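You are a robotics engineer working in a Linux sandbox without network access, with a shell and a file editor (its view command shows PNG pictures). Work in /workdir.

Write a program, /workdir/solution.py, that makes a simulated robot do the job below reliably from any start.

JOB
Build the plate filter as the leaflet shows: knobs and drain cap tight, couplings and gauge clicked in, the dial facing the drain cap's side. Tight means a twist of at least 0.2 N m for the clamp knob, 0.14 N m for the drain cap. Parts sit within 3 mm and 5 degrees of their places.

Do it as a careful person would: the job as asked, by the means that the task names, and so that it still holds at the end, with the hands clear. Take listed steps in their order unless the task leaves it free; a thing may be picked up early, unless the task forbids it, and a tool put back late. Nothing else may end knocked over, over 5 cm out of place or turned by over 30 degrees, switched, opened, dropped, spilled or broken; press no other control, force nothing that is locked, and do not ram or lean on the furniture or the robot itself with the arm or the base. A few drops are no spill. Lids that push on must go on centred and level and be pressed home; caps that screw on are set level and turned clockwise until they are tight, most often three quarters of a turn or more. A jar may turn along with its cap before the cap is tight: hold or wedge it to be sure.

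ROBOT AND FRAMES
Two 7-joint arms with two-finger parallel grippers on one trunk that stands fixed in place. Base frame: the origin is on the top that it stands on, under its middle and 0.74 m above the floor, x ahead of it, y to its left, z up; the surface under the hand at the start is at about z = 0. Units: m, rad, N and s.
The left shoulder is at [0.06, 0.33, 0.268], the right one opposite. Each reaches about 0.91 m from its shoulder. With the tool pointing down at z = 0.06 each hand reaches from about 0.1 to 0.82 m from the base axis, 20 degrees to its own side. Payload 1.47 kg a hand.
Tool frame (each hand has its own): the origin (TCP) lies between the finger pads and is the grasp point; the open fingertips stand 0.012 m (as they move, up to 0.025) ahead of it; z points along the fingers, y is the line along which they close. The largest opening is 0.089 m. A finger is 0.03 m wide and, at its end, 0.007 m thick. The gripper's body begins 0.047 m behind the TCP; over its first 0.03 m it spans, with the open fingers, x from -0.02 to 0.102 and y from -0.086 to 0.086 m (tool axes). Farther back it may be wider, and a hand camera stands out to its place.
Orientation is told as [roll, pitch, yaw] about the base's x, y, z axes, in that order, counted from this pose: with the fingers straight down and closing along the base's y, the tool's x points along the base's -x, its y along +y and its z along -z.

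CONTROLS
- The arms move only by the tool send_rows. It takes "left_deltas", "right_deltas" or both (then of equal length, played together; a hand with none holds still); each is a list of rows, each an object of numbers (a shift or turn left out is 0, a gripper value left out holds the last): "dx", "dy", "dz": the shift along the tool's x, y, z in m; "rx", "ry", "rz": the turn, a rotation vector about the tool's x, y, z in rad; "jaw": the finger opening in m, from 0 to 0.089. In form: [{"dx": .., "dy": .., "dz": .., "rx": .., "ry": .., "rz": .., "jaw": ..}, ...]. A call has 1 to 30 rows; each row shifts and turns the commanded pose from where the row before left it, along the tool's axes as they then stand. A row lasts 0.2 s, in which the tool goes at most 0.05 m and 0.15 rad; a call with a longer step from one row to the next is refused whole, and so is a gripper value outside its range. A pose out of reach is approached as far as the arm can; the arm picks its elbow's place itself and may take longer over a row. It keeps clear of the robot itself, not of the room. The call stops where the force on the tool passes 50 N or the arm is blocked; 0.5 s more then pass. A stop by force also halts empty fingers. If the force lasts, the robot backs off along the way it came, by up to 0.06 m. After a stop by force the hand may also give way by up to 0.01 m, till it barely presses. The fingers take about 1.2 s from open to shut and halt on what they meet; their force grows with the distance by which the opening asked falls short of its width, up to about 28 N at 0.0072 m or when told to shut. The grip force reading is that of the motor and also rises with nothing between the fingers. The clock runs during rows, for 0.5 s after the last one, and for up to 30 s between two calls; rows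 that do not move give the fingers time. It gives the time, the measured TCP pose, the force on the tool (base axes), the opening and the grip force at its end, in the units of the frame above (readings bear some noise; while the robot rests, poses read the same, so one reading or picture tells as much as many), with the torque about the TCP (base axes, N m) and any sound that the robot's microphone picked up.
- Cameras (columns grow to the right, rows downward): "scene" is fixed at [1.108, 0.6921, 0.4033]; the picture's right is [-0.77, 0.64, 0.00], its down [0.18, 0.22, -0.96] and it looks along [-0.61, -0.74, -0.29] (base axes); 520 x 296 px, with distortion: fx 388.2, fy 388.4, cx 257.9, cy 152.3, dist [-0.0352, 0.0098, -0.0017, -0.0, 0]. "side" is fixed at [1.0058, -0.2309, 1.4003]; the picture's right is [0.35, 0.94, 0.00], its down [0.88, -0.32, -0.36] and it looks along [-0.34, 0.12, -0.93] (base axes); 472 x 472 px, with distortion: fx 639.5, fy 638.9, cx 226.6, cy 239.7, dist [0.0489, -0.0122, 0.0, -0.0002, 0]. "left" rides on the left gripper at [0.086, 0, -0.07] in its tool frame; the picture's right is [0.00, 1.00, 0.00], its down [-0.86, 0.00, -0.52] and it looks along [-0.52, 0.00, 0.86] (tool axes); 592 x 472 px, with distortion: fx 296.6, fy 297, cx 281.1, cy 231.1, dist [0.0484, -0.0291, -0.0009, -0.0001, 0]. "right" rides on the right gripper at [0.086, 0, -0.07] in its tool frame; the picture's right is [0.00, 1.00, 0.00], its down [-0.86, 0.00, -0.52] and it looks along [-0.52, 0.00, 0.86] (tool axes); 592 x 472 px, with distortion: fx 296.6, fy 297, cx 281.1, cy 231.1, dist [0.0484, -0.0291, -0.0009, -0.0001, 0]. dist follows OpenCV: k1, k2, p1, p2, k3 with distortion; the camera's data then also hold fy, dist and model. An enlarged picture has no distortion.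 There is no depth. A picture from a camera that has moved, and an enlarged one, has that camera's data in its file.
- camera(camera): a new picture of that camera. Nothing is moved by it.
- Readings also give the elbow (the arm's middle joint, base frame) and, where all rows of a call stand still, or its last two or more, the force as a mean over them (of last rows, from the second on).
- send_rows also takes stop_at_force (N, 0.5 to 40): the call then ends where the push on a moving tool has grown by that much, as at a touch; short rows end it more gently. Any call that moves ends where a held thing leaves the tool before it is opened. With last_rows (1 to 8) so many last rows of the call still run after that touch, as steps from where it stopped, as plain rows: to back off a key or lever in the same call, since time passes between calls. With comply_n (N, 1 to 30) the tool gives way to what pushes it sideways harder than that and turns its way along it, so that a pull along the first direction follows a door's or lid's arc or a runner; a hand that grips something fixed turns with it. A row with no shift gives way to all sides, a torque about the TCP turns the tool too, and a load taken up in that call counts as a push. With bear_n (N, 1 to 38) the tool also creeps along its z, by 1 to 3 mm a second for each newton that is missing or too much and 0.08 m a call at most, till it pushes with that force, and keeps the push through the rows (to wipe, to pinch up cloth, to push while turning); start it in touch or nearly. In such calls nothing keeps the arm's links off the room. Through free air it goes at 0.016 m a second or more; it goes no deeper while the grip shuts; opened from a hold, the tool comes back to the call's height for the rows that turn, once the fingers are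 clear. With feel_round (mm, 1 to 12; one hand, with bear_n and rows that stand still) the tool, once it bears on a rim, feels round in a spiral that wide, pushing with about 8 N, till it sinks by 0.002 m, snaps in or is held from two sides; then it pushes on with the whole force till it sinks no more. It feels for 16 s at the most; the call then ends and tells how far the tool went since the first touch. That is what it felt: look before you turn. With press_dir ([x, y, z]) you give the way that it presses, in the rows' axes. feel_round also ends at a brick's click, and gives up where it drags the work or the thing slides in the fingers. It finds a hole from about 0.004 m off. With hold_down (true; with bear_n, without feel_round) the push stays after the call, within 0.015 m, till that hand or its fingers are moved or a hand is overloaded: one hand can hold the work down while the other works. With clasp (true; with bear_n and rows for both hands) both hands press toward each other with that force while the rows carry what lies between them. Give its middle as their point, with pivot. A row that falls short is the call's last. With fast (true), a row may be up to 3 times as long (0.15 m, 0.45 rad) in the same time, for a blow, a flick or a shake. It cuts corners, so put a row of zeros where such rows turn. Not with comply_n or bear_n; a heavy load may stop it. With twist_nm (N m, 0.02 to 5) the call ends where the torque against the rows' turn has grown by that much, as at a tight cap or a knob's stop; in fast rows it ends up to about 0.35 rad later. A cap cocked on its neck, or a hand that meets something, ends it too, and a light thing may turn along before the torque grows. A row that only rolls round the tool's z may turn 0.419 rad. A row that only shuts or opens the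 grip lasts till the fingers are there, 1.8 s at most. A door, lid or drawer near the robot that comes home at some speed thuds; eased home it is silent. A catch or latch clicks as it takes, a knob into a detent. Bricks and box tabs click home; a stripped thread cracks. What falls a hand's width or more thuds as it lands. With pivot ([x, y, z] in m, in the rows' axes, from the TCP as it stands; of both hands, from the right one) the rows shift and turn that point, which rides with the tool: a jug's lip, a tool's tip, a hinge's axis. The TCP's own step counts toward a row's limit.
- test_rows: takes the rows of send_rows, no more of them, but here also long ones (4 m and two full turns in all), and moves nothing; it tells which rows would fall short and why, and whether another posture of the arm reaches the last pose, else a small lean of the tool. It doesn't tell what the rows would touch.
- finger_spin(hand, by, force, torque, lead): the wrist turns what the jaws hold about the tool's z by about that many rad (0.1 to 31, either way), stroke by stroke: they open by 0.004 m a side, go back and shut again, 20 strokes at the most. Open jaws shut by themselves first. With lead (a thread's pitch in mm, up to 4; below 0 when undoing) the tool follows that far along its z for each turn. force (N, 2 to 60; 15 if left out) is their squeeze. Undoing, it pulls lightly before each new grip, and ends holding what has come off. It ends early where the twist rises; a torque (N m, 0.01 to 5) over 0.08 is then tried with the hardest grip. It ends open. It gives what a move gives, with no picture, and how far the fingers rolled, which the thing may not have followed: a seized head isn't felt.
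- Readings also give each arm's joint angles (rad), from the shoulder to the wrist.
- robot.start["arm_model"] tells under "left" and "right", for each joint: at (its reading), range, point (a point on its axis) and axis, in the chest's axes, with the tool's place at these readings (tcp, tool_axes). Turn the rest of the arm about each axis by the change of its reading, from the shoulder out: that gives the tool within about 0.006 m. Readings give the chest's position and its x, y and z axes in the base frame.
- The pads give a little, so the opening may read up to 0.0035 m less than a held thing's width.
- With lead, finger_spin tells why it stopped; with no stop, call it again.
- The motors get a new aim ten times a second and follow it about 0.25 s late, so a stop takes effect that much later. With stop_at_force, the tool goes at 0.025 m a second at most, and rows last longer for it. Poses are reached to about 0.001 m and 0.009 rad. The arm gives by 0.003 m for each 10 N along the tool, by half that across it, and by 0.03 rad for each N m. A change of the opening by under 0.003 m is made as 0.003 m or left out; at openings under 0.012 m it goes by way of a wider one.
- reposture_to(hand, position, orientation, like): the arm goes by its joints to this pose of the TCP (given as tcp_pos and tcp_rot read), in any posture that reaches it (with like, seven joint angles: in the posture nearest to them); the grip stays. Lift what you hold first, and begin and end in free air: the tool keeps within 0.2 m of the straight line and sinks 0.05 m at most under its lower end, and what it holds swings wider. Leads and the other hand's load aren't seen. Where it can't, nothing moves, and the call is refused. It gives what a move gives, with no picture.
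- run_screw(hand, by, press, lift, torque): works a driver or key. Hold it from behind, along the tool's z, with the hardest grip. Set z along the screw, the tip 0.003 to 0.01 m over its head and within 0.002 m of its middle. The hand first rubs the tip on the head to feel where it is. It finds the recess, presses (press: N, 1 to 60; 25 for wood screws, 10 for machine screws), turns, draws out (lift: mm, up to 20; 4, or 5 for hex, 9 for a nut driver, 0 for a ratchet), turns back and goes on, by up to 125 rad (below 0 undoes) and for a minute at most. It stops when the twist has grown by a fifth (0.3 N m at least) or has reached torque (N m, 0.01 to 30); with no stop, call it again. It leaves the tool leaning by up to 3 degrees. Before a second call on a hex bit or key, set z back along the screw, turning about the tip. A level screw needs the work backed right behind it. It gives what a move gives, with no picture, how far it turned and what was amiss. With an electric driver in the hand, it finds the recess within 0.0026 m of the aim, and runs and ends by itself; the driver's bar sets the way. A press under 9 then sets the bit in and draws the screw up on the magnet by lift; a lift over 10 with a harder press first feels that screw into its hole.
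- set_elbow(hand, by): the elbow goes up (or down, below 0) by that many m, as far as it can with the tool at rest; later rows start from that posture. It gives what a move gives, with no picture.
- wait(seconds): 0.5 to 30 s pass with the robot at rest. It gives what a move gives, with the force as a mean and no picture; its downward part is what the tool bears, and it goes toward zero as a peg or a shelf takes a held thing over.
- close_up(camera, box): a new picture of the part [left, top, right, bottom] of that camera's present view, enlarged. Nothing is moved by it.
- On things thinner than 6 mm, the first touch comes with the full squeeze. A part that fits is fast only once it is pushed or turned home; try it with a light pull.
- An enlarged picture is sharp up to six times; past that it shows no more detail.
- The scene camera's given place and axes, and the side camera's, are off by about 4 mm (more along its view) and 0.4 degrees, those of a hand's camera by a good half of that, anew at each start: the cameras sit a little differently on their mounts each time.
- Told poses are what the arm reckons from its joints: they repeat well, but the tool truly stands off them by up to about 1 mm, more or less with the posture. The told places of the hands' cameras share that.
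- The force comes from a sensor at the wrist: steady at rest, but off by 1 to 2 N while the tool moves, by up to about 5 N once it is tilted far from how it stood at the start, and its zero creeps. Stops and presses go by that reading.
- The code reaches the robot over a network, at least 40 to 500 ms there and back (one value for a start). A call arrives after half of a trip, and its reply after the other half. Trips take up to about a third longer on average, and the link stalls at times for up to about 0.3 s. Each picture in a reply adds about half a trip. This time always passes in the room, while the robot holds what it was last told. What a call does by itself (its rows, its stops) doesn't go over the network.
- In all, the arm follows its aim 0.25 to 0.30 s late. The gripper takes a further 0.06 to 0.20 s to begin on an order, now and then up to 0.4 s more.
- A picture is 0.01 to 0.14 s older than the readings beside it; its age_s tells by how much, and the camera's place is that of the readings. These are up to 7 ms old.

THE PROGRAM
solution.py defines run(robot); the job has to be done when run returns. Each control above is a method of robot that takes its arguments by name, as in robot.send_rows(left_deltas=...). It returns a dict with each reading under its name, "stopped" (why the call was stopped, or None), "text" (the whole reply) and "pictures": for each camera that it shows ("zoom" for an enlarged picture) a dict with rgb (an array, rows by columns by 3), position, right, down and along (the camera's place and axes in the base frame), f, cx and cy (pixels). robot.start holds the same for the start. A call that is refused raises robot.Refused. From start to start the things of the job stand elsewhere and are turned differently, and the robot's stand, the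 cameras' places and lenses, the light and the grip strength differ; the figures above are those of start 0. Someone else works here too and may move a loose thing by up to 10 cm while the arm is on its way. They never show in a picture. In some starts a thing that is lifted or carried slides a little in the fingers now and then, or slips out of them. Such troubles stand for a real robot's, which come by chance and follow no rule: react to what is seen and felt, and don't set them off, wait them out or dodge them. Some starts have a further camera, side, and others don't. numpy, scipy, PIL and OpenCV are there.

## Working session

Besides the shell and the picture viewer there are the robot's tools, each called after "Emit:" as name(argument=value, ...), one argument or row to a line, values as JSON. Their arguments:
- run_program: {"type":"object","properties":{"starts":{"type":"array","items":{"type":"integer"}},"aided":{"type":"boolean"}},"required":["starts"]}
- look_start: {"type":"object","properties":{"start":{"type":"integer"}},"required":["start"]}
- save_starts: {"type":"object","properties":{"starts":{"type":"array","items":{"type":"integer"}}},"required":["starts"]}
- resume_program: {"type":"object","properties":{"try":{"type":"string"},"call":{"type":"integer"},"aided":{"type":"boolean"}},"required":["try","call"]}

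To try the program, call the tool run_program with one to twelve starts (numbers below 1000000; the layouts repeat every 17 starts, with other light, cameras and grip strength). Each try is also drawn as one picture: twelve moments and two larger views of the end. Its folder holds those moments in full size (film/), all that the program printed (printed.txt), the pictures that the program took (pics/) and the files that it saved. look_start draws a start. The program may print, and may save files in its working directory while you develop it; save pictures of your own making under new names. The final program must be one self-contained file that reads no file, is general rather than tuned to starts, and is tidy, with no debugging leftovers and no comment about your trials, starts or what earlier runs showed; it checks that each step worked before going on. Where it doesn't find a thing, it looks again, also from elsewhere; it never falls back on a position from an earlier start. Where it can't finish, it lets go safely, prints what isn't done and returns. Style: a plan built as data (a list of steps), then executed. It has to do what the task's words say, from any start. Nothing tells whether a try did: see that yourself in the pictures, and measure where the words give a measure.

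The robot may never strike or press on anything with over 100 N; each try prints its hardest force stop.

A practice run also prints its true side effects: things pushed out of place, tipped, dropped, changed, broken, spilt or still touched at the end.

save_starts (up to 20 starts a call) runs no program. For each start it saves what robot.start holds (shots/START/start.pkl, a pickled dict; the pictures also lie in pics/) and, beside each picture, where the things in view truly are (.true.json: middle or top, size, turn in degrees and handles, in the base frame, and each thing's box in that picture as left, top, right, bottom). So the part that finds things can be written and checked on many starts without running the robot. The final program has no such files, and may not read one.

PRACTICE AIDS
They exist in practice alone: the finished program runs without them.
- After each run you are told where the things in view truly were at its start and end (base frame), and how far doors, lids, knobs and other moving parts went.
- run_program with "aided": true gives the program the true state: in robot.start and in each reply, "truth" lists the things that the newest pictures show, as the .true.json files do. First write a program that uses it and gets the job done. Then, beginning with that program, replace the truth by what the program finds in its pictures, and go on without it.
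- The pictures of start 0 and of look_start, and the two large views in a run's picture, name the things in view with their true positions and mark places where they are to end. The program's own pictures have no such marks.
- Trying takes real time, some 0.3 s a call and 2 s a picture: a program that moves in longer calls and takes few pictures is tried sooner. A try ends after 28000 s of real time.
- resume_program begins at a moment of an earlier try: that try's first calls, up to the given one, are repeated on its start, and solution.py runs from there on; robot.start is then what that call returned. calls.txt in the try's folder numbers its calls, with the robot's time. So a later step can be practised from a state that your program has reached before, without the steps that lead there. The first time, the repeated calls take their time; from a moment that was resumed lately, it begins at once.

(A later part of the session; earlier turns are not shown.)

Emit:
run_program(
  starts=[29,33,31,27,18,19,20,23,26,30,24,28],
  aided=true,
)

```text
start 29: the program ran to its end; ended at 1972 s after 1285 calls; force stops 0; side effects: none; picture: runs/037_start29/film.png
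truly, at the start (base frame, m): feed plate middle [0.535, -0.07, 0.021], turned 90.0 degrees; coarse pad middle [0.645, 0.43, 0.019], turned 90.0 degrees; drain plate middle [0.635, -0.215, 0.021], turned 90.0 degrees; coarse pad middle [0.565, 0.27, 0.019], turned 90.0 degrees; feed plate middle [0.435, -0.215, 0.021], turned 90.0 degrees; fine pad middle [0.645, 0.27, 0.019], turned 90.0 degrees; drain plate middle [0.635, -0.07, 0.021], turned 90.0 degrees; fine pad middle [0.565, 0.35, 0.019], turned 90.0 degrees; feed plate middle [0.535, -0.215, 0.021], turned 90.0 degrees; fine pad middle [0.645, 0.35, 0.019], turned 90.0 degrees; filter head middle [0.398, -0.02, 0.027], turned -76.0 degrees; clamp knob middle [0.378, 0.107, 0.023], turned -170.0 degrees; clamp knob middle [0.681, 0.191, 0.023], turned 163.0 degrees; inlet coupling middle [0.434, 0.248, 0.018], turned -87.0 degrees; outlet coupling middle [0.636, 0.157, 0.018], turned -71.0 degrees; drain cap middle [0.519, 0.416, 0.017], turned 12.0 degrees
truly, at the end (base frame, m): feed plate middle [0.501, 0.12, 0.071], turned 90.0 degrees; coarse pad middle [0.5, 0.12, 0.063], turned 124.0 degrees; drain plate middle [0.5, 0.121, 0.057], turned 90.0 degrees; coarse pad middle [0.5, 0.12, 0.049], turned 0.0 degrees; feed plate middle [0.499, 0.12, 0.099], turned 90.0 degrees; fine pad middle [0.5, 0.12, 0.091], turned -46.0 degrees; drain plate middle [0.5, 0.121, 0.085], turned 90.0 degrees; fine pad middle [0.501, 0.119, 0.077], turned 76.0 degrees; feed plate middle [0.5, 0.121, 0.044], turned 90.0 degrees; fine pad middle [0.5, 0.12, 0.105], turned 135.0 degrees; filter head middle [0.5, 0.12, 0.122], turned -90.0 degrees; clamp knob middle [0.5, 0.078, 0.137], turned 91.0 degrees; clamp knob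 middle [0.5, 0.162, 0.136], turned 54.0 degrees; inlet coupling middle [0.566, 0.058, 0.055], turned -60.0 degrees; outlet coupling middle [0.566, 0.182, 0.055], turned 134.0 degrees; drain cap middle [0.566, 0.12, 0.038], turned 88.0 degrees
gauge in the head: the fingers missed the gauge
DONE

start 33: the program ran to its end; ended at 1813 s after 1385 calls; force stops 0; side effects: none; picture: runs/037_start33/film.png
truly, at the start (base frame, m): feed plate middle [0.535, -0.17, 0.021], turned 90.0 degrees; coarse pad middle [0.645, 0.33, 0.019], turned 90.0 degrees; drain plate middle [0.635, -0.315, 0.021], turned 90.0 degrees; coarse pad middle [0.565, 0.17, 0.019], turned 90.0 degrees; feed plate middle [0.435, -0.315, 0.021], turned 90.0 degrees; fine pad middle [0.645, 0.17, 0.019], turned 90.0 degrees; drain plate middle [0.635, -0.17, 0.021], turned 90.0 degrees; fine pad middle [0.565, 0.25, 0.019], turned 90.0 degrees; feed plate middle [0.535, -0.315, 0.021], turned 90.0 degrees; fine pad middle [0.645, 0.25, 0.019], turned 90.0 degrees; filter head middle [0.392, -0.181, 0.027], turned -94.0 degrees; clamp knob middle [0.373, 0.123, 0.023], turned 160.0 degrees; clamp knob middle [0.46, 0.145, 0.023], turned 43.0 degrees; inlet coupling middle [0.438, 0.232, 0.018], turned -53.0 degrees; outlet coupling middle [0.406, -0.011, 0.018], turned 64.0 degrees; drain cap middle [0.552, 0.374, 0.017], turned 44.0 degrees
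truly, at the end (base frame, m): feed plate middle [0.5, 0.02, 0.071], turned 90.0 degrees; coarse pad middle [0.5, 0.019, 0.063], turned 62.0 degrees; drain plate middle [0.5, 0.019, 0.057], turned 90.0 degrees; coarse pad middle [0.5, 0.02, 0.049], turned 0.0 degrees; feed plate middle [0.499, 0.021, 0.099], turned 90.0 degrees; fine pad middle [0.499, 0.019, 0.091], turned 71.0 degrees; drain plate middle [0.499, 0.02, 0.085], turned 90.0 degrees; fine pad middle [0.5, 0.021, 0.077], turned 165.0 degrees; feed plate middle [0.5, 0.02, 0.044], turned 90.0 degrees; fine pad middle [0.5, 0.02, 0.105], turned 3.0 degrees; filter head middle [0.5, 0.019, 0.122], turned -90.0 degrees; clamp knob middle [0.5, -0.022, 0.137], turned 75.0 degrees; clamp knob middle [0.5, 0.062, 0.136], turned -73.0 degrees; inlet coupling middle [0.566, -0.042, 0.055], turned -83.0 degrees; outlet coupling middle [0.566, 0.082, 0.055], turned 172.0 degrees; drain cap middle [0.566, 0.02, 0.038], turned 122.0 degrees
layer 2: coarse pad in its plate: the fingers missed the coarse pad
layer 4: fine pad in its plate: the fingers missed the fine pad
layer 5: fine pad in its plate: the fingers missed the fine pad
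head on the stack: the head slipped out of the fingers
blue coupling in its port: the fingers missed the blue coupling
DONE

start 31: the program ran to its end; ended at 1606 s after 1168 calls; force stops 0; side effects: none; picture: runs/037_start31/film.png
truly, at the start (base frame, m): feed plate middle [0.535, -0.27, 0.021], turned 90.0 degrees; coarse pad middle [0.645, 0.23, 0.019], turned 90.0 degrees; drain plate middle [0.635, -0.415, 0.021], turned 90.0 degrees; coarse pad middle [0.565, 0.07, 0.019], turned 90.0 degrees; feed plate middle [0.435, -0.415, 0.021], turned 90.0 degrees; fine pad middle [0.645, 0.07, 0.019], turned 90.0 degrees; drain plate middle [0.635, -0.27, 0.021], turned 90.0 degrees; fine pad middle [0.565, 0.15, 0.019], turned 90.0 degrees; feed plate middle [0.535, -0.415, 0.021], turned 90.0 degrees; fine pad middle [0.645, 0.15, 0.019], turned 90.0 degrees; filter head middle [0.41, -0.278, 0.028], turned 174.0 degrees; clamp knob middle [0.428, -0.039, 0.023], turned 82.0 degrees; clamp knob middle [0.485, 0.14, 0.023], turned 90.0 degrees; inlet coupling middle [0.725, 0.151, 0.01], turned 2.0 degrees; outlet coupling middle [0.422, 0.014, 0.018], turned -43.0 degrees; drain cap middle [0.515, 0.211, 0.017], turned -78.0 degrees
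truly, at the end (base frame, m): feed plate middle [0.499, -0.08, 0.044], turned 90.0 degrees; coarse pad middle [0.5, -0.081, 0.063], turned 77.0 degrees; drain plate middle [0.5, -0.081, 0.085], turned 90.0 degrees; coarse pad middle [0.5, -0.08, 0.049], turned -103.0 degrees; feed plate middle [0.5, -0.08, 0.099], turned 90.0 degrees; fine pad middle [0.5, -0.081, 0.105], turned 0.0 degrees; drain plate middle [0.5, -0.08, 0.057], turned 90.0 degrees; fine pad middle [0.501, -0.081, 0.077], turned 15.0 degrees; feed plate middle [0.5, -0.08, 0.071], turned 90.0 degrees; fine pad middle [0.5, -0.081, 0.091], turned 107.0 degrees; filter head middle [0.5, -0.081, 0.122], turned 90.0 degrees; clamp knob middle [0.5, -0.122, 0.137], turned -79.0 degrees; clamp knob middle [0.5, -0.038, 0.136], turned -80.0 degrees; inlet coupling middle [0.566, -0.142, 0.055], turned 149.0 degrees; outlet coupling middle [0.566, -0.018, 0.055], turned 92.0 degrees; drain cap middle [0.566, -0.08, 0.038], turned -13.0 degrees
DONE

start 27: the program ran to its end; ended at 1897 s after 1084 calls; force stops 1, the hardest at 50 N; side effects: none; picture: runs/037_start27/film.png
truly, at the start (base frame, m): feed plate middle [0.535, -0.27, 0.021], turned 90.0 degrees; coarse pad middle [0.645, 0.23, 0.019], turned 90.0 degrees; drain plate middle [0.635, -0.415, 0.021], turned 90.0 degrees; coarse pad middle [0.565, 0.07, 0.019], turned 90.0 degrees; feed plate middle [0.435, -0.415, 0.021], turned 90.0 degrees; fine pad middle [0.645, 0.07, 0.019], turned 90.0 degrees; drain plate middle [0.635, -0.27, 0.021], turned 90.0 degrees; fine pad middle [0.565, 0.15, 0.019], turned 90.0 degrees; feed plate middle [0.535, -0.415, 0.021], turned 90.0 degrees; fine pad middle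 [0.645, 0.15, 0.019], turned 90.0 degrees; filter head middle [0.435, -0.239, 0.03], turned -63.0 degrees; clamp knob middle [0.435, 0.071, 0.023], turned -67.0 degrees; clamp knob middle [0.315, 0.164, 0.015], turned 3.0 degrees; inlet coupling middle [0.635, -0.062, 0.018], turned -100.0 degrees; outlet coupling middle [0.394, -0.061, 0.018], turned 82.0 degrees; drain cap middle [0.549, 0.211, 0.017], turned -91.0 degrees
truly, at the end (base frame, m): feed plate middle [0.5, -0.081, 0.044], turned 90.0 degrees; coarse pad middle [0.501, -0.081, 0.063], turned 76.0 degrees; drain plate middle [0.501, -0.08, 0.085], turned 90.0 degrees; coarse pad middle [0.501, -0.081, 0.049], turned 76.0 degrees; feed plate middle [0.5, -0.08, 0.099], turned 90.0 degrees; fine pad middle [0.5, -0.081, 0.105], turned -15.0 degrees; drain plate middle [0.5, -0.08, 0.057], turned 90.0 degrees; fine pad middle [0.501, -0.081, 0.077], turned 0.0 degrees; feed plate middle [0.5, -0.081, 0.071], turned 90.0 degrees; fine pad middle [0.501, -0.081, 0.091], turned 76.0 degrees; filter head middle [0.5, -0.08, 0.122], turned -90.0 degrees; clamp knob middle [0.5, -0.038, 0.136], turned 159.0 degrees; clamp knob middle [0.5, -0.122, 0.136], turned -43.0 degrees; inlet coupling middle [0.566, -0.142, 0.055], turned -63.0 degrees; outlet coupling middle [0.566, -0.018, 0.055], turned 102.0 degrees; drain cap middle [0.566, -0.08, 0.038], turned -91.0 degrees
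DONE

start 18: the program ran to its end; ended at 1627 s after 1210 calls; force stops 0; side effects: none; picture: runs/037_start18/film.png
truly, at the start (base frame, m): feed plate middle [0.535, -0.22, 0.021], turned 90.0 degrees; coarse pad middle [0.645, 0.28, 0.019], turned 90.0 degrees; drain plate middle [0.635, -0.365, 0.021], turned 90.0 degrees; coarse pad middle [0.565, 0.12, 0.019], turned 90.0 degrees; feed plate middle [0.435, -0.365, 0.021], turned 90.0 degrees; fine pad middle [0.645, 0.12, 0.019], turned 90.0 degrees; drain plate middle [0.635, -0.22, 0.021], turned 90.0 degrees; fine pad middle [0.565, 0.2, 0.019], turned 90.0 degrees; feed plate middle [0.535, -0.365, 0.021], turned 90.0 degrees; fine pad middle [0.645, 0.2, 0.019], turned 90.0 degrees; filter head middle [0.428, -0.234, 0.029], turned 151.0 degrees; clamp knob middle [0.627, 0.028, 0.023], turned 26.0 degrees; clamp knob middle [0.435, 0.165, 0.02], turned -38.0 degrees; inlet coupling middle [0.412, -0.063, 0.018], turned -119.0 degrees; outlet coupling middle [0.38, 0.172, 0.018], turned -171.0 degrees; drain cap middle [0.573, 0.304, 0.017], turned -39.0 degrees
truly, at the end (base frame, m): feed plate middle [0.501, -0.029, 0.071], turned 90.0 degrees; coarse pad middle [0.5, -0.029, 0.063], turned 165.0 degrees; drain plate middle [0.5, -0.029, 0.057], turned 90.0 degrees; coarse pad middle [0.5, -0.03, 0.049], turned 0.0 degrees; feed plate middle [0.5, -0.03, 0.099], turned 90.0 degrees; fine pad middle [0.499, -0.03, 0.105], turned 0.0 degrees; drain plate middle [0.5, -0.03, 0.085], turned 90.0 degrees; fine pad middle [0.5, -0.029, 0.077], turned 166.0 degrees; feed plate middle [0.501, -0.03, 0.043], turned 90.0 degrees; fine pad middle [0.5, -0.029, 0.091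], turned -119.0 degrees; filter head middle [0.5, -0.029, 0.122], turned 90.0 degrees; clamp knob middle [0.5, -0.072, 0.137], turned -97.0 degrees; clamp knob middle [0.5, 0.012, 0.136], turned -23.0 degrees; inlet coupling middle [0.566, -0.092, 0.055], turned -70.0 degrees; outlet coupling middle [0.566, 0.033, 0.055], turned -132.0 degrees; drain cap middle [0.566, -0.03, 0.038], turned 22.0 degrees
DONE

start 19: the program ran to its end; ended at 1883 s after 1272 calls; force stops 1, the hardest at 50 N; side effects: none; picture: runs/037_start19/film.png
truly, at the start (base frame, m): feed plate middle [0.485, -0.17, 0.021], turned 90.0 degrees; coarse pad middle [0.595, 0.33, 0.019], turned 90.0 degrees; drain plate middle [0.585, -0.315, 0.021], turned 90.0 degrees; coarse pad middle [0.515, 0.17, 0.019], turned 90.0 degrees; feed plate middle [0.385, -0.315, 0.021], turned 90.0 degrees; fine pad middle [0.595, 0.17, 0.019], turned 90.0 degrees; drain plate middle [0.585, -0.17, 0.021], turned 90.0 degrees; fine pad middle [0.515, 0.25, 0.019], turned 90.0 degrees; feed plate middle [0.485, -0.315, 0.021], turned 90.0 degrees; fine pad middle [0.595, 0.25, 0.019], turned 90.0 degrees; filter head middle [0.339, -0.195, 0.026], turned -90.0 degrees; clamp knob middle [0.593, 0.114, 0.023], turned 156.0 degrees; clamp knob middle [0.325, -0.002, 0.023], turned 15.0 degrees; inlet coupling middle [0.379, 0.124, 0.018], turned 97.0 degrees; outlet coupling middle [0.405, 0.264, 0.018], turned 94.0 degrees; drain cap middle [0.479, 0.336, 0.017], turned -80.0 degrees
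truly, at the end (base frame, m): feed plate middle [0.45, 0.02, 0.044], turned 90.0 degrees; coarse pad middle [0.45, 0.02, 0.063], turned -134.0 degrees; drain plate middle [0.45, 0.019, 0.085], turned 90.0 degrees; coarse pad middle [0.451, 0.02, 0.049], turned 76.0 degrees; feed plate middle [0.45, 0.02, 0.099], turned 90.0 degrees; fine pad middle [0.451, 0.02, 0.104], turned 76.0 degrees; drain plate middle [0.45, 0.02, 0.057], turned 90.0 degrees; fine pad middle [0.45, 0.019, 0.077], turned 15.0 degrees; feed plate middle [0.45, 0.019, 0.071], turned 90.0 degrees; fine pad middle [0.45, 0.02, 0.091], turned 76.0 degrees; filter head middle [0.45, 0.019, 0.122], turned -90.0 degrees; clamp knob middle [0.45, 0.062, 0.137], turned 160.0 degrees; clamp knob middle [0.45, -0.022, 0.136], turned 132.0 degrees; inlet coupling middle [0.516, -0.042, 0.055], turned -84.0 degrees; outlet coupling middle [0.516, 0.082, 0.055], turned 66.0 degrees; drain cap middle [0.516, 0.02, 0.038], turned -6.0 degrees
layer 1: coarse pad in its plate: the coarse pad did not stay in its seat
layer 1: coarse pad in its plate: the fingers missed the coarse pad
blue coupling in its port: the fingers missed the blue coupling
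DONE

start 20: the program ran to its end; ended at 1690 s after 1217 calls; force stops 1, the hardest at 50 N; side effects: none; picture: runs/037_start20/film.png
truly, at the start (base frame, m): feed plate middle [0.535, -0.17, 0.021], turned 90.0 degrees; coarse pad middle [0.645, 0.33, 0.019], turned 90.0 degrees; drain plate middle [0.635, -0.315, 0.021], turned 90.0 degrees; coarse pad middle [0.565, 0.17, 0.019], turned 90.0 degrees; feed plate middle [0.435, -0.315, 0.021], turned 90.0 degrees; fine pad middle [0.645, 0.17, 0.019], turned 90.0 degrees; drain plate middle [0.635, -0.17, 0.021], turned 90.0 degrees; fine pad middle [0.565, 0.25, 0.019], turned 90.0 degrees; feed plate middle [0.535, -0.315, 0.021], turned 90.0 degrees; fine pad middle [0.645, 0.25, 0.019], turned 90.0 degrees; filter head middle [0.425, -0.187, 0.03], turned -77.0 degrees; clamp knob middle [0.385, 0.09, 0.023], turned 133.0 degrees; clamp knob middle [0.459, 0.157, 0.023], turned -118.0 degrees; inlet coupling middle [0.613, 0.061, 0.018], turned -110.0 degrees; outlet coupling middle [0.719, 0.226, 0.01], turned 52.0 degrees; drain cap middle [0.514, 0.386, 0.017], turned -110.0 degrees
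truly, at the end (base frame, m): feed plate middle [0.5, 0.02, 0.071], turned 90.0 degrees; coarse pad middle [0.5, 0.021, 0.063], turned 165.0 degrees; drain plate middle [0.5, 0.02, 0.085], turned 90.0 degrees; coarse pad middle [0.499, 0.02, 0.049], turned 0.0 degrees; feed plate middle [0.499, 0.02, 0.099], turned 90.0 degrees; fine pad middle [0.5, 0.021, 0.105], turned 0.0 degrees; drain plate middle [0.5, 0.02, 0.057], turned 90.0 degrees; fine pad middle [0.501, 0.02, 0.077], turned 0.0 degrees; feed plate middle [0.5, 0.02, 0.044], turned 90.0 degrees; fine pad middle [0.5, 0.019, 0.091], turned 76.0 degrees; filter head middle [0.5, 0.02, 0.122], turned -90.0 degrees; clamp knob middle [0.499, -0.022, 0.136], turned -1.0 degrees; clamp knob middle [0.5, 0.062, 0.136], turned 122.0 degrees; inlet coupling middle [0.565, -0.042, 0.055], turned -112.0 degrees; outlet coupling middle [0.566, 0.082, 0.055], turned -154.0 degrees; drain cap middle [0.566, 0.02, 0.038], turned -38.0 degrees
gauge in the head: something is in the fingers' way
gauge in the head: something is in the fingers' way
DONE

start 23: the program ran to its end; ended at 1836 s after 1123 calls; force stops 0; side effects: none; picture: runs/037_start23/film.png
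truly, at the start (base frame, m): feed plate middle [0.535, -0.27, 0.021], turned 90.0 degrees; coarse pad middle [0.645, 0.23, 0.019], turned 90.0 degrees; drain plate middle [0.635, -0.415, 0.021], turned 90.0 degrees; coarse pad middle [0.565, 0.07, 0.019], turned 90.0 degrees; feed plate middle [0.435, -0.415, 0.021], turned 90.0 degrees; fine pad middle [0.645, 0.07, 0.019], turned 90.0 degrees; drain plate middle [0.635, -0.27, 0.021], turned 90.0 degrees; fine pad middle [0.565, 0.15, 0.019], turned 90.0 degrees; feed plate middle [0.535, -0.415, 0.021], turned 90.0 degrees; fine pad middle [0.645, 0.15, 0.019], turned 90.0 degrees; filter head middle [0.422, -0.286, 0.03], turned -111.0 degrees; clamp knob middle [0.697, 0.045, 0.023], turned -99.0 degrees; clamp knob middle [0.432, 0.042, 0.023], turned -122.0 degrees; inlet coupling middle [0.696, 0.162, 0.018], turned -133.0 degrees; outlet coupling middle [0.476, 0.119, 0.018], turned -132.0 degrees; drain cap middle [0.47, 0.209, 0.017], turned 86.0 degrees
truly, at the end (base frame, m): feed plate middle [0.5, -0.08, 0.044], turned 90.0 degrees; coarse pad middle [0.5, -0.08, 0.063], turned 149.0 degrees; drain plate middle [0.499, -0.081, 0.085], turned 90.0 degrees; coarse pad middle [0.5, -0.08, 0.049], turned 76.0 degrees; feed plate middle [0.5, -0.08, 0.099], turned 90.0 degrees; fine pad middle [0.5, -0.08, 0.105], turned 150.0 degrees; drain plate middle [0.5, -0.08, 0.057], turned 90.0 degrees; fine pad middle [0.5, -0.08, 0.077], turned -135.0 degrees; feed plate middle [0.5, -0.081, 0.071], turned 90.0 degrees; fine pad middle [0.5, -0.08, 0.091], turned 150.0 degrees; filter head middle [0.5, -0.08, 0.122], turned 90.0 degrees; clamp knob middle [0.5, -0.038, 0.136], turned 152.0 degrees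; clamp knob middle [0.499, -0.122, 0.137], turned 93.0 degrees; inlet coupling middle [0.565, -0.142, 0.055], turned 27.0 degrees; outlet coupling middle [0.566, -0.018, 0.055], turned 93.0 degrees; drain cap middle [0.566, -0.08, 0.038], turned 148.0 degrees
DONE

start 26: the program ran to its end; ended at 1571 s after 1109 calls; force stops 0; side effects: none; picture: runs/037_start26/film.png
truly, at the start (base frame, m): feed plate middle [0.535, -0.27, 0.021], turned 90.0 degrees; coarse pad middle [0.645, 0.23, 0.019], turned 90.0 degrees; drain plate middle [0.635, -0.415, 0.021], turned 90.0 degrees; coarse pad middle [0.565, 0.07, 0.019], turned 90.0 degrees; feed plate middle [0.435, -0.415, 0.021], turned 90.0 degrees; fine pad middle [0.645, 0.07, 0.019], turned 90.0 degrees; drain plate middle [0.635, -0.27, 0.021], turned 90.0 degrees; fine pad middle [0.565, 0.15, 0.019], turned 90.0 degrees; feed plate middle [0.535, -0.415, 0.021], turned 90.0 degrees; fine pad middle [0.645, 0.15, 0.019], turned 90.0 degrees; filter head middle [0.412, -0.262, 0.03], turned -47.0 degrees; clamp knob middle [0.379, 0.078, 0.023], turned -34.0 degrees; clamp knob middle [0.665, -0.069, 0.023], turned 79.0 degrees; inlet coupling middle [0.634, 0.01, 0.018], turned 143.0 degrees; outlet coupling middle [0.708, 0.003, 0.011], turned 42.0 degrees; drain cap middle [0.569, 0.282, 0.017], turned 124.0 degrees
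truly, at the end (base frame, m): feed plate middle [0.5, -0.081, 0.044], turned 90.0 degrees; coarse pad middle [0.5, -0.08, 0.063], turned 76.0 degrees; drain plate middle [0.501, -0.08, 0.085], turned 90.0 degrees; coarse pad middle [0.501, -0.08, 0.049], turned 0.0 degrees; feed plate middle [0.5, -0.08, 0.099], turned 90.0 degrees; fine pad middle [0.5, -0.081, 0.104], turned 76.0 degrees; drain plate middle [0.5, -0.08, 0.057], turned 90.0 degrees; fine pad middle [0.501, -0.08, 0.077], turned -15.0 degrees; feed plate middle [0.501, -0.08, 0.071], turned 90.0 degrees; fine pad middle [0.5, -0.081, 0.091], turned 0.0 degrees; filter head middle [0.5, -0.081, 0.122], turned -90.0 degrees; clamp knob middle [0.5, -0.122, 0.136], turned -145.0 degrees; clamp knob middle [0.5, -0.038, 0.136], turned 40.0 degrees; inlet coupling middle [0.566, -0.142, 0.055], turned 49.0 degrees; outlet coupling middle [0.566, -0.018, 0.055], turned 91.0 degrees; drain cap middle [0.566, -0.08, 0.038], turned 127.0 degrees
DONE

start 30: the program ran to its end; ended at 1598 s after 1169 calls; force stops 0; side effects: none; picture: runs/037_start30/film.png
truly, at the start (base frame, m): feed plate middle [0.535, -0.27, 0.021], turned 90.0 degrees; coarse pad middle [0.645, 0.23, 0.019], turned 90.0 degrees; drain plate middle [0.635, -0.415, 0.021], turned 90.0 degrees; coarse pad middle [0.565, 0.07, 0.019], turned 90.0 degrees; feed plate middle [0.435, -0.415, 0.021], turned 90.0 degrees; fine pad middle [0.645, 0.07, 0.019], turned 90.0 degrees; drain plate middle [0.635, -0.27, 0.021], turned 90.0 degrees; fine pad middle [0.565, 0.15, 0.019], turned 90.0 degrees; feed plate middle [0.535, -0.415, 0.021], turned 90.0 degrees; fine pad middle [0.645, 0.15, 0.019],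 turned 90.0 degrees; filter head middle [0.43, -0.308, 0.028], turned 8.0 degrees; clamp knob middle [0.681, -0.083, 0.023], turned 128.0 degrees; clamp knob middle [0.488, 0.079, 0.023], turned 48.0 degrees; inlet coupling middle [0.391, -0.094, 0.018], turned 59.0 degrees; outlet coupling middle [0.625, -0.013, 0.018], turned 15.0 degrees; drain cap middle [0.531, 0.205, 0.017], turned 162.0 degrees
truly, at the end (base frame, m): feed plate middle [0.5, -0.08, 0.044], turned 90.0 degrees; coarse pad middle [0.5, -0.08, 0.063], turned 15.0 degrees; drain plate middle [0.5, -0.081, 0.085], turned 90.0 degrees; coarse pad middle [0.5, -0.079, 0.049], turned -104.0 degrees; feed plate middle [0.499, -0.081, 0.099], turned 90.0 degrees; fine pad middle [0.499, -0.08, 0.105], turned 91.0 degrees; drain plate middle [0.499, -0.08, 0.057], turned 90.0 degrees; fine pad middle [0.5, -0.08, 0.077], turned 61.0 degrees; feed plate middle [0.499, -0.08, 0.071], turned 90.0 degrees; fine pad middle [0.499, -0.08, 0.091], turned 76.0 degrees; filter head middle [0.499, -0.08, 0.122], turned 90.0 degrees; clamp knob middle [0.499, -0.038, 0.136], turned 64.0 degrees; clamp knob middle [0.499, -0.122, 0.137], turned -66.0 degrees; inlet coupling middle [0.553, -0.106, 0.038], turned -145.0 degrees; outlet coupling middle [0.624, -0.01, 0.018], turned 104.0 degrees; drain cap middle [0.565, -0.08, 0.038], turned 162.0 degrees
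red coupling in its port: the red coupling did not stay in its seat
red coupling in its port: there is no clear way to take the red coupling to its place
red coupling in its port: there is no clear way to take the red coupling to its place
red coupling in its port: there is no clear way to take the red coupling to its place
red coupling in its port: there is no clear way to take the red coupling to its place
red coupling in its port: there is no clear way to take the red coupling to its place

start 24: the program ran to its end; ended at 1607 s after 1119 calls; force stops 0; side effects: none; picture: runs/037_start24/film.png
truly, at the start (base frame, m): feed plate middle [0.535, -0.27, 0.021], turned 90.0 degrees; coarse pad middle [0.645, 0.23, 0.019], turned 90.0 degrees; drain plate middle [0.635, -0.415, 0.021], turned 90.0 degrees; coarse pad middle [0.565, 0.07, 0.019], turned 90.0 degrees; feed plate middle [0.435, -0.415, 0.021], turned 90.0 degrees; fine pad middle [0.645, 0.07, 0.019], turned 90.0 degrees; drain plate middle [0.635, -0.27, 0.021], turned 90.0 degrees; fine pad middle [0.565, 0.15, 0.019], turned 90.0 degrees; feed plate middle [0.535, -0.415, 0.021], turned 90.0 degrees; fine pad middle [0.645, 0.15, 0.019], turned 90.0 degrees; filter head middle [0.396, -0.232, 0.027], turned 92.0 degrees; clamp knob middle [0.623, -0.116, 0.023], turned -2.0 degrees; clamp knob middle [0.422, -0.037, 0.023], turned -14.0 degrees; inlet coupling middle [0.441, 0.068, 0.018], turned 78.0 degrees; outlet coupling middle [0.646, 0.018, 0.018], turned 172.0 degrees; drain cap middle [0.709, 0.187, 0.013], turned -62.0 degrees
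truly, at the end (base frame, m): feed plate middle [0.5, -0.081, 0.044], turned 90.0 degrees; coarse pad middle [0.499, -0.081, 0.063], turned 0.0 degrees; drain plate middle [0.499, -0.081, 0.085], turned 90.0 degrees; coarse pad middle [0.5, -0.08, 0.049], turned -104.0 degrees; feed plate middle [0.5, -0.081, 0.099], turned 90.0 degrees; fine pad middle [0.499, -0.081, 0.105], turned 121.0 degrees; drain plate middle [0.5, -0.08, 0.057], turned 90.0 degrees; fine pad middle [0.5, -0.08, 0.077], turned 76.0 degrees; feed plate middle [0.5, -0.081, 0.071], turned 90.0 degrees; fine pad middle [0.499, -0.081, 0.091], turned -15.0 degrees; filter head middle [0.499, -0.081, 0.122], turned 90.0 degrees; clamp knob middle [0.5, -0.123, 0.137], turned -45.0 degrees; clamp knob middle [0.5, -0.039, 0.136], turned 180.0 degrees; inlet coupling middle [0.566, -0.143, 0.055], turned -68.0 degrees; outlet coupling middle [0.565, -0.019, 0.055], turned 137.0 degrees; drain cap middle [0.566, -0.08, 0.038], turned 167.0 degrees
DONE

start 28: the program ran to its end; ended at 1756 s after 1129 calls; force stops 0; side effects: none; picture: runs/037_start28/film.png
truly, at the start (base frame, m): feed plate middle [0.535, -0.27, 0.021], turned 90.0 degrees; coarse pad middle [0.645, 0.23, 0.019], turned 90.0 degrees; drain plate middle [0.635, -0.415, 0.021], turned 90.0 degrees; coarse pad middle [0.565, 0.07, 0.019], turned 90.0 degrees; feed plate middle [0.435, -0.415, 0.021], turned 90.0 degrees; fine pad middle [0.645, 0.07, 0.019], turned 90.0 degrees; drain plate middle [0.635, -0.27, 0.021], turned 90.0 degrees; fine pad middle [0.565, 0.15, 0.019], turned 90.0 degrees; feed plate middle [0.535, -0.415, 0.021], turned 90.0 degrees; fine pad middle [0.645, 0.15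, 0.019], turned 90.0 degrees; filter head middle [0.398, -0.213, 0.027], turned 93.0 degrees; clamp knob middle [0.432, -0.117, 0.023], turned 4.0 degrees; clamp knob middle [0.665, -0.028, 0.023], turned 7.0 degrees; inlet coupling middle [0.644, -0.087, 0.018], turned -16.0 degrees; outlet coupling middle [0.381, 0.045, 0.018], turned -155.0 degrees; drain cap middle [0.531, 0.206, 0.017], turned 126.0 degrees
truly, at the end (base frame, m): feed plate middle [0.5, -0.081, 0.044], turned 90.0 degrees; coarse pad middle [0.501, -0.081, 0.063], turned 76.0 degrees; drain plate middle [0.5, -0.08, 0.085], turned 90.0 degrees; coarse pad middle [0.5, -0.081, 0.049], turned 0.0 degrees; feed plate middle [0.5, -0.081, 0.099], turned 90.0 degrees; fine pad middle [0.5, -0.081, 0.105], turned 15.0 degrees; drain plate middle [0.501, -0.08, 0.057], turned 90.0 degrees; fine pad middle [0.5, -0.081, 0.077], turned 0.0 degrees; feed plate middle [0.5, -0.081, 0.071], turned 90.0 degrees; fine pad middle [0.5, -0.081, 0.091], turned -8.0 degrees; filter head middle [0.5, -0.08, 0.122], turned 91.0 degrees; clamp knob middle [0.5, -0.122, 0.137], turned 55.0 degrees; clamp knob middle [0.5, -0.038, 0.136], turned -146.0 degrees; inlet coupling middle [0.566, -0.142, 0.055], turned -65.0 degrees; outlet coupling middle [0.566, -0.018, 0.055], turned 57.0 degrees; drain cap middle [0.566, -0.08, 0.038], turned -160.0 degrees
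DONE
```

```bash
cd /workdir && awk '/=== STEP 17/,0' runs/037_start30/dbg.txt | cut -c1-260 | head -90; ls runs/037_start30/fits | tail -30
```

```text
 880  1175 1765 === STEP 17 red coupling in its port
 880  1175 1766 ROUTE red coupling (377.1 -114.9 18.9|t91.6 y59.3) pick r(394.3 -86.9 38.9|y1.033 l-0.240,0.164) c1.17 r-0.2 o35 put r(568.0 -162.0 68.5|y1.740 l1.290,0.221) c0.82 r-2.4 o27 g0.30 cpu1.0
 888  1183 1775 examine red coupling 0.64 (374.1 -113.1 19.2|t91.0 y58.7) d [-2.9  1.7  0.5] nv 2
 888  1183 1775 examine red coupling 0.65 (374.1 -113.1 19.2|t91.0 y58.6) d [0. 0. 0.] nv 2
 888  1183 1776 polished red coupling 0.65 (374.1 -113.1 19.2|t91.0 y58.6) cpu0.3
 888  1183 1776 ROUTE red coupling (374.1 -113.1 19.2|t91.0 y58.6) pick r(391.4 -85.5 39.5|y1.024 l-0.229,0.160) c0.40 r-0.4 o35 put r(568.0 -162.0 68.5|y1.740 l1.290,0.221) c0.82 r-2.4 o27 g0.30 cpu0.5
 890  1189 1782 send9 {'stop_at_force': 4.5} r(392.2 -86.0 39.5|y1.027 l-0.229,0.161) r-0.21 q3 0.2 g96 F[ 0.4  0.5 -0.8] T-0.01 w34.8 
 891  1191 1787 send1  r(392.3 -85.9 39.7|y1.027 l-0.229,0.161) r-0.21 q3 0.2 g96 F[ 0.3  0.4 -0.7] T-0.01 w20.0 
 899  1202 1804 check_load 0.81 (564.1 -141.0 52.8|t0.2 y-80.1) d [-0.9  0.3  0.5] rot [-0.1  0.2  0. ]
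 900  1202 1805 check_base 0.73 (498.9 -79.1 7.4|t0.0 y-0.0) d [ 0.1  0.  -0.6] rot [-0.   0.   0.3]
 909  1208 1822 settled [ 0.56 -0.08 -0.16] 0.0036 q3 0.00
 910  1210 1827 send8 {'stop_at_force': 3.5} r(569.3 -162.0 73.4|y1.747 l1.291,0.229) r-2.55 q3 0.0 g55 F[ 0.5 -0.1 -0.2] T0.18 w20.0 ['stopped in row 6 (right hand): FORCE']
 911  1222 1863 send1 {'bear_n': 9.0, 'feel_round': 3.0, 'press_dir': ''} r(567.2 -153.5 69.5|y1.759 l1.303,0.229) r-2.57 q3 0.0 g55 F[ 0.9 -0.8  7.4] T0.21 w20.0 ['the right tool went since the first touch: [-0.002, 0.0088, -0.0029]']
 921  1234 1876 sight red coupling 0.25 (561.1 -132.2 37.2|t1.0 y-79.9) d [-2.7 -0.1 -0.8] nv 1
 929  1242 1883 sight red coupling 0.18 (564.1 -132.4 38.1|t2.0 y-79.3) d [ 0.5 -0.7  0.1] nv 2
 929  1242 1884 TROUBLE Trouble('the red coupling did not stay in its seat')
 939  1252 1893 sight red coupling 0.25 (564.7 -139.9 29.6|t2.0 y-0.9) d [ 0.1  0.6 -0.7] nv 2
 954  1262 1906 stock cpu1.4 MISSING [] gauge 0.69 (383.7 264.4 16.9|t89.6 y-0.8); blue coupling 0.46 (603.2 -17.1 7.3|t86.4 y13.8); red coupling 0.69 (566.6 -126.2 38.2|t89.6 y-235.2)
 962  1274 1920 examine red coupling 0.71 (566.6 -126.2 38.6|t90.5 y-235.2) d [-0.   0.   0.1] nv 2
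 962  1274 1920 examine red coupling 0.71 (566.6 -126.2 38.6|t90.4 y-235.2) d [-0.   0.   0.1] nv 2
 962  1274 1920 polished red coupling 0.71 (566.6 -126.2 38.6|t90.4 y-235.2) cpu0.3
 970  1287 1938 examine red coupling 0.74 (566.6 -126.2 38.9|t90.3 y-235.2) d [0.  0.1 0.3] nv 2
 970  1287 1938 examine red coupling 0.74 (566.6 -126.2 38.9|t90.3 y-235.2) d [-0.   0.   0.1] nv 2
 970  1287 1938 polished red coupling 0.74 (566.6 -126.2 38.9|t90.3 y-235.2) cpu0.3
 978  1300 1955 examine red coupling 0.74 (566.7 -126.2 38.8|t90.4 y-235.2) d [ 0.1  0.  -0.1] nv 2
 978  1300 1955 examine red coupling 0.74 (566.7 -126.2 38.8|t90.4 y-235.1) d [-0.   0.   0.1] nv 2
 978  1300 1955 polished red coupling 0.74 (566.7 -126.2 38.8|t90.4 y-235.2) cpu0.3
 986  1312 1971 examine red coupling 0.72 (566.8 -126.3 39.2|t90.6 y-235.1) d [ 0.  -0.1  0.4] nv 2
 986  1312 1971 examine red coupling 0.72 (566.8 -126.3 39.2|t90.6 y-235.2) d [-0.   0.   0.1] nv 2
 986  1312 1971 polished red coupling 0.72 (566.8 -126.3 39.2|t90.6 y-235.2) cpu0.3
 994  1324 1986 examine red coupling 0.69 (566.4 -126.1 38.2|t90.1 y-235.2) d [-0.3  0.2 -0.8] nv 2
 994  1324 1986 examine red coupling 0.69 (566.4 -126.1 38.2|t90.1 y-235.2) d [-0.   0.   0.2] nv 2
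 994  1324 1987 polished red coupling 0.69 (566.4 -126.1 38.2|t90.1 y-235.2) cpu0.3
 994  1324 1988 TROUBLE Trouble('there is no clear way to take the red coupling to its place')
1004  1339 2004 examine red coupling 0.75 (566.6 -126.2 39.0|t90.5 y-235.2) d [ 0.2 -0.1  0.6] nv 2
1004  1339 2004 examine red coupling 0.75 (566.6 -126.2 39.0|t90.5 y-235.2) d [-0.   0.   0.1] nv 2
1004  1339 2005 polished red coupling 0.75 (566.6 -126.2 39.0|t90.5 y-235.2) cpu0.3
1012  1351 2020 examine red coupling 0.75 (566.7 -126.4 39.1|t90.5 y-235.2) d [ 0.1 -0.2  0.1] nv 2
1012  1351 2020 examine red coupling 0.75 (566.7 -126.4 39.1|t90.5 y-235.2) d [0.  0.  0.1] nv 2
1012  1351 2021 polished red coupling 0.75 (566.7 -126.4 39.1|t90.5 y-235.2) cpu0.3
1020  1364 2037 examine red coupling 0.75 (566.5 -126.2 38.6|t90.4 y-235.2) d [-0.2  0.2 -0.4] nv 2
1020  1364 2038 examine red coupling 0.75 (566.5 -126.2 38.6|t90.4 y-235.2) d [-0.   0.   0.1] nv 2
1020  1364 2038 polished red coupling 0.75 (566.5 -126.2 38.6|t90.4 y-235.2) cpu0.3
1028  1377 2056 examine red coupling 0.75 (566.7 -126.2 39.0|t90.6 y-235.2) d [ 0.3 -0.   0.3] nv 2
1028  1377 2056 examine red coupling 0.76 (566.7 -126.2 39.0|t90.6 y-235.2) d [0.  0.  0.1] nv 2
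1028  1377 2056 polished red coupling 0.76 (566.7 -126.2 39.0|t90.6 y-235.2) cpu0.3
1036  1390 2073 examine red coupling 0.75 (566.7 -126.2 38.5|t90.4 y-235.2) d [-0.   0.1 -0.4] nv 2
1036  1390 2073 examine red coupling 0.75 (566.7 -126.2 38.5|t90.4 y-235.2) d [-0.   0.   0.1] nv 2
1036  1390 2073 polished red coupling 0.75 (566.7 -126.2 38.5|t90.4 y-235.2) cpu0.3
1036  1390 2075 TROUBLE Trouble('there is no clear way to take the red coupling to its place')
1046  1405 2090 examine red coupling 0.74 (566.6 -126.3 38.3|t90.3 y-235.3) d [-0.1 -0.1 -0.2] nv 2
1046  1405 2090 examine red coupling 0.74 (566.6 -126.3 38.3|t90.3 y-235.3) d [-0.   0.1  0.1] nv 2
1046  1405 2091 polished red coupling 0.74 (566.6 -126.3 38.3|t90.3 y-235.3) cpu0.3
1054  1417 2110 examine red coupling 0.74 (566.9 -126.3 39.1|t90.6 y-235.2) d [ 0.4 -0.   0.7] nv 2
1054  1417 2110 examine red coupling 0.74 (566.9 -126.3 39.2|t90.6 y-235.2) d [-0.   0.   0.1] nv 2
1054  1417 2111 polished red coupling 0.74 (566.9 -126.3 39.2|t90.6 y-235.2) cpu0.3
1062  1430 2127 examine red coupling 0.76 (566.6 -126.2 38.7|t90.5 y-235.2) d [-0.3  0.1 -0.4] nv 2
1062  1430 2127 examine red coupling 0.76 (566.6 -126.2 38.7|t90.5 y-235.2) d [-0.   0.   0.1] nv 2
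1062  1430 2128 polished red coupling 0.76 (566.6 -126.2 38.7|t90.5 y-235.2) cpu0.3
1070  1442 2144 examine red coupling 0.75 (566.8 -126.2 39.0|t90.4 y-235.2) d [ 0.2 -0.   0.4] nv 2
1070  1442 2145 examine red coupling 0.75 (566.8 -126.2 39.0|t90.4 y-235.2) d [-0.   0.   0.1] nv 2
1070  1442 2145 polished red coupling 0.75 (566.8 -126.2 39.0|t90.4 y-235.2) cpu0.3
1078  1455 2162 examine red coupling 0.67 (566.4 -126.1 38.3|t90.3 y-235.2) d [-0.4  0.1 -0.7] nv 2
1078  1455 2162 examine red coupling 0.67 (566.4 -126.1 38.3|t90.3 y-235.2) d [-0.   0.1  0. ] nv 2
1078  1455 2163 polished red coupling 0.67 (566.4 -126.1 38.3|t90.3 y-235.2) cpu0.3
1078  1455 2164 TROUBLE Trouble('there is no clear way to take the red coupling to its place')
1088  1470 2182 examine red coupling 0.75 (566.8 -126.3 39.2|t90.6 y-235.2) d [ 0.3 -0.2  0.7] nv 2
1088  1470 2182 examine red coupling 0.75 (566.8 -126.3 39.2|t90.6 y-235.2) d [-0.   0.   0.1] nv 2
1088  1470 2182 polished red coupling 0.75 (566.8 -126.3 39.2|t90.6 y-235.2) cpu0.3
1096  1483 2199 examine red coupling 0.73 (566.6 -126.3 38.6|t90.5 y-235.1) d [-0.2  0.  -0.6] nv 2
1096  1483 2199 examine red coupling 0.73 (566.6 -126.3 38.5|t90.5 y-235.1) d [-0.  0.  0.] nv 2
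1096  1483 2199 polished red coupling 0.73 (566.6 -126.3 38.5|t90.5 y-235.1) cpu0.3
1104  1496 2214 examine red coupling 0.70 (566.5 -126.1 38.4|t90.7 y-235.1) d [-0.1  0.1 -0.2] nv 2
1104  1496 2215 examine red coupling 0.69 (566.5 -126.1 38.4|t90.6 y-235.1) d [0.  0.  0.4] nv 2
1104  1496 2215 polished red coupling 0.70 (566.5 -126.1 38.4|t90.7 y-235.1) cpu0.3
1112  1508 2230 examine red coupling 0.72 (566.6 -126.3 38.7|t90.5 y-235.2) d [ 0.2 -0.2  0.3] nv 2
1112  1508 2230 examine red coupling 0.72 (566.6 -126.3 38.7|t90.5 y-235.2) d [-0.   0.   0.2] nv 2
1112  1508 2230 polished red coupling 0.72 (566.6 -126.3 38.7|t90.5 y-235.2) cpu0.3
1120  1521 2245 examine red coupling 0.70 (566.8 -126.2 39.0|t90.7 y-235.1) d [0.1 0.1 0.3] nv 2
1120  1521 2245 examine red coupling 0.70 (566.8 -126.2 39.0|t90.7 y-235.1) d [-0.   0.   0.1] nv 2
1120  1521 2246 polished red coupling 0.70 (566.8 -126.2 39.0|t90.7 y-235.1) cpu0.3
1120  1521 2247 TROUBLE Trouble('there is no clear way to take the red coupling to its place')
1130  1536 2262 examine red coupling 0.73 (566.6 -126.2 38.8|t90.4 y-235.2) d [-0.2  0.  -0.1] nv 2
1130  1536 2262 examine red coupling 0.74 (566.6 -126.2 38.8|t90.4 y-235.1) d [-0.   0.   0.1] nv 2
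1130  1536 2263 polished red coupling 0.74 (566.6 -126.2 38.8|t90.4 y-235.1) cpu0.3
1138  1549 2279 examine red coupling 0.75 (566.7 -126.2 39.0|t90.5 y-235.2) d [ 0.1 -0.   0.2] nv 2
1138  1549 2279 examine red coupling 0.75 (566.7 -126.2 39.0|t90.6 y-235.2) d [0.  0.  0.1] nv 2
1138  1549 2279 polished red coupling 0.75 (566.7 -126.2 39.0|t90.5 y-235.2) cpu0.3
1146  1562 2296 examine red coupling 0.74 (566.5 -126.2 38.3|t90.3 y-235.2) d [-0.2 -0.  -0.6] nv 2
1146  1562 2296 examine red coupling 0.74 (566.5 -126.2 38.3|t90.3 y-235.2) d [-0.   0.   0.1] nv 2
0929_sightred_coupling_18.jpg
0939_sightred_coupling_25.jpg
0962_examinered_coupling_71.jpg
0970_examinered_coupling_74.jpg
0978_examinered_coupling_74.jpg
0986_examinered_coupling_72.jpg
0994_examinered_coupling_69.jpg
1004_examinered_coupling_75.jpg
1012_examinered_coupling_75.jpg
1020_examinered_coupling_75.jpg
1028_examinered_coupling_75.jpg
1028_examinered_coupling_76.jpg
1036_examinered_coupling_75.jpg
1046_examinered_coupling_74.jpg
1054_examinered_coupling_74.jpg
1062_examinered_coupling_76.jpg
1070_examinered_coupling_75.jpg
1078_examinered_coupling_67.jpg
1088_examinered_coupling_75.jpg
1096_examinered_coupling_73.jpg
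1104_examinered_coupling_69.jpg
1104_examinered_coupling_70.jpg
1112_examinered_coupling_72.jpg
1120_examinered_coupling_70.jpg
1130_examinered_coupling_73.jpg
1130_examinered_coupling_74.jpg
1138_examinered_coupling_75.jpg
1146_examinered_coupling_74.jpg
1154_examinered_coupling_76.jpg
1162_examinered_coupling_74.jpg
```

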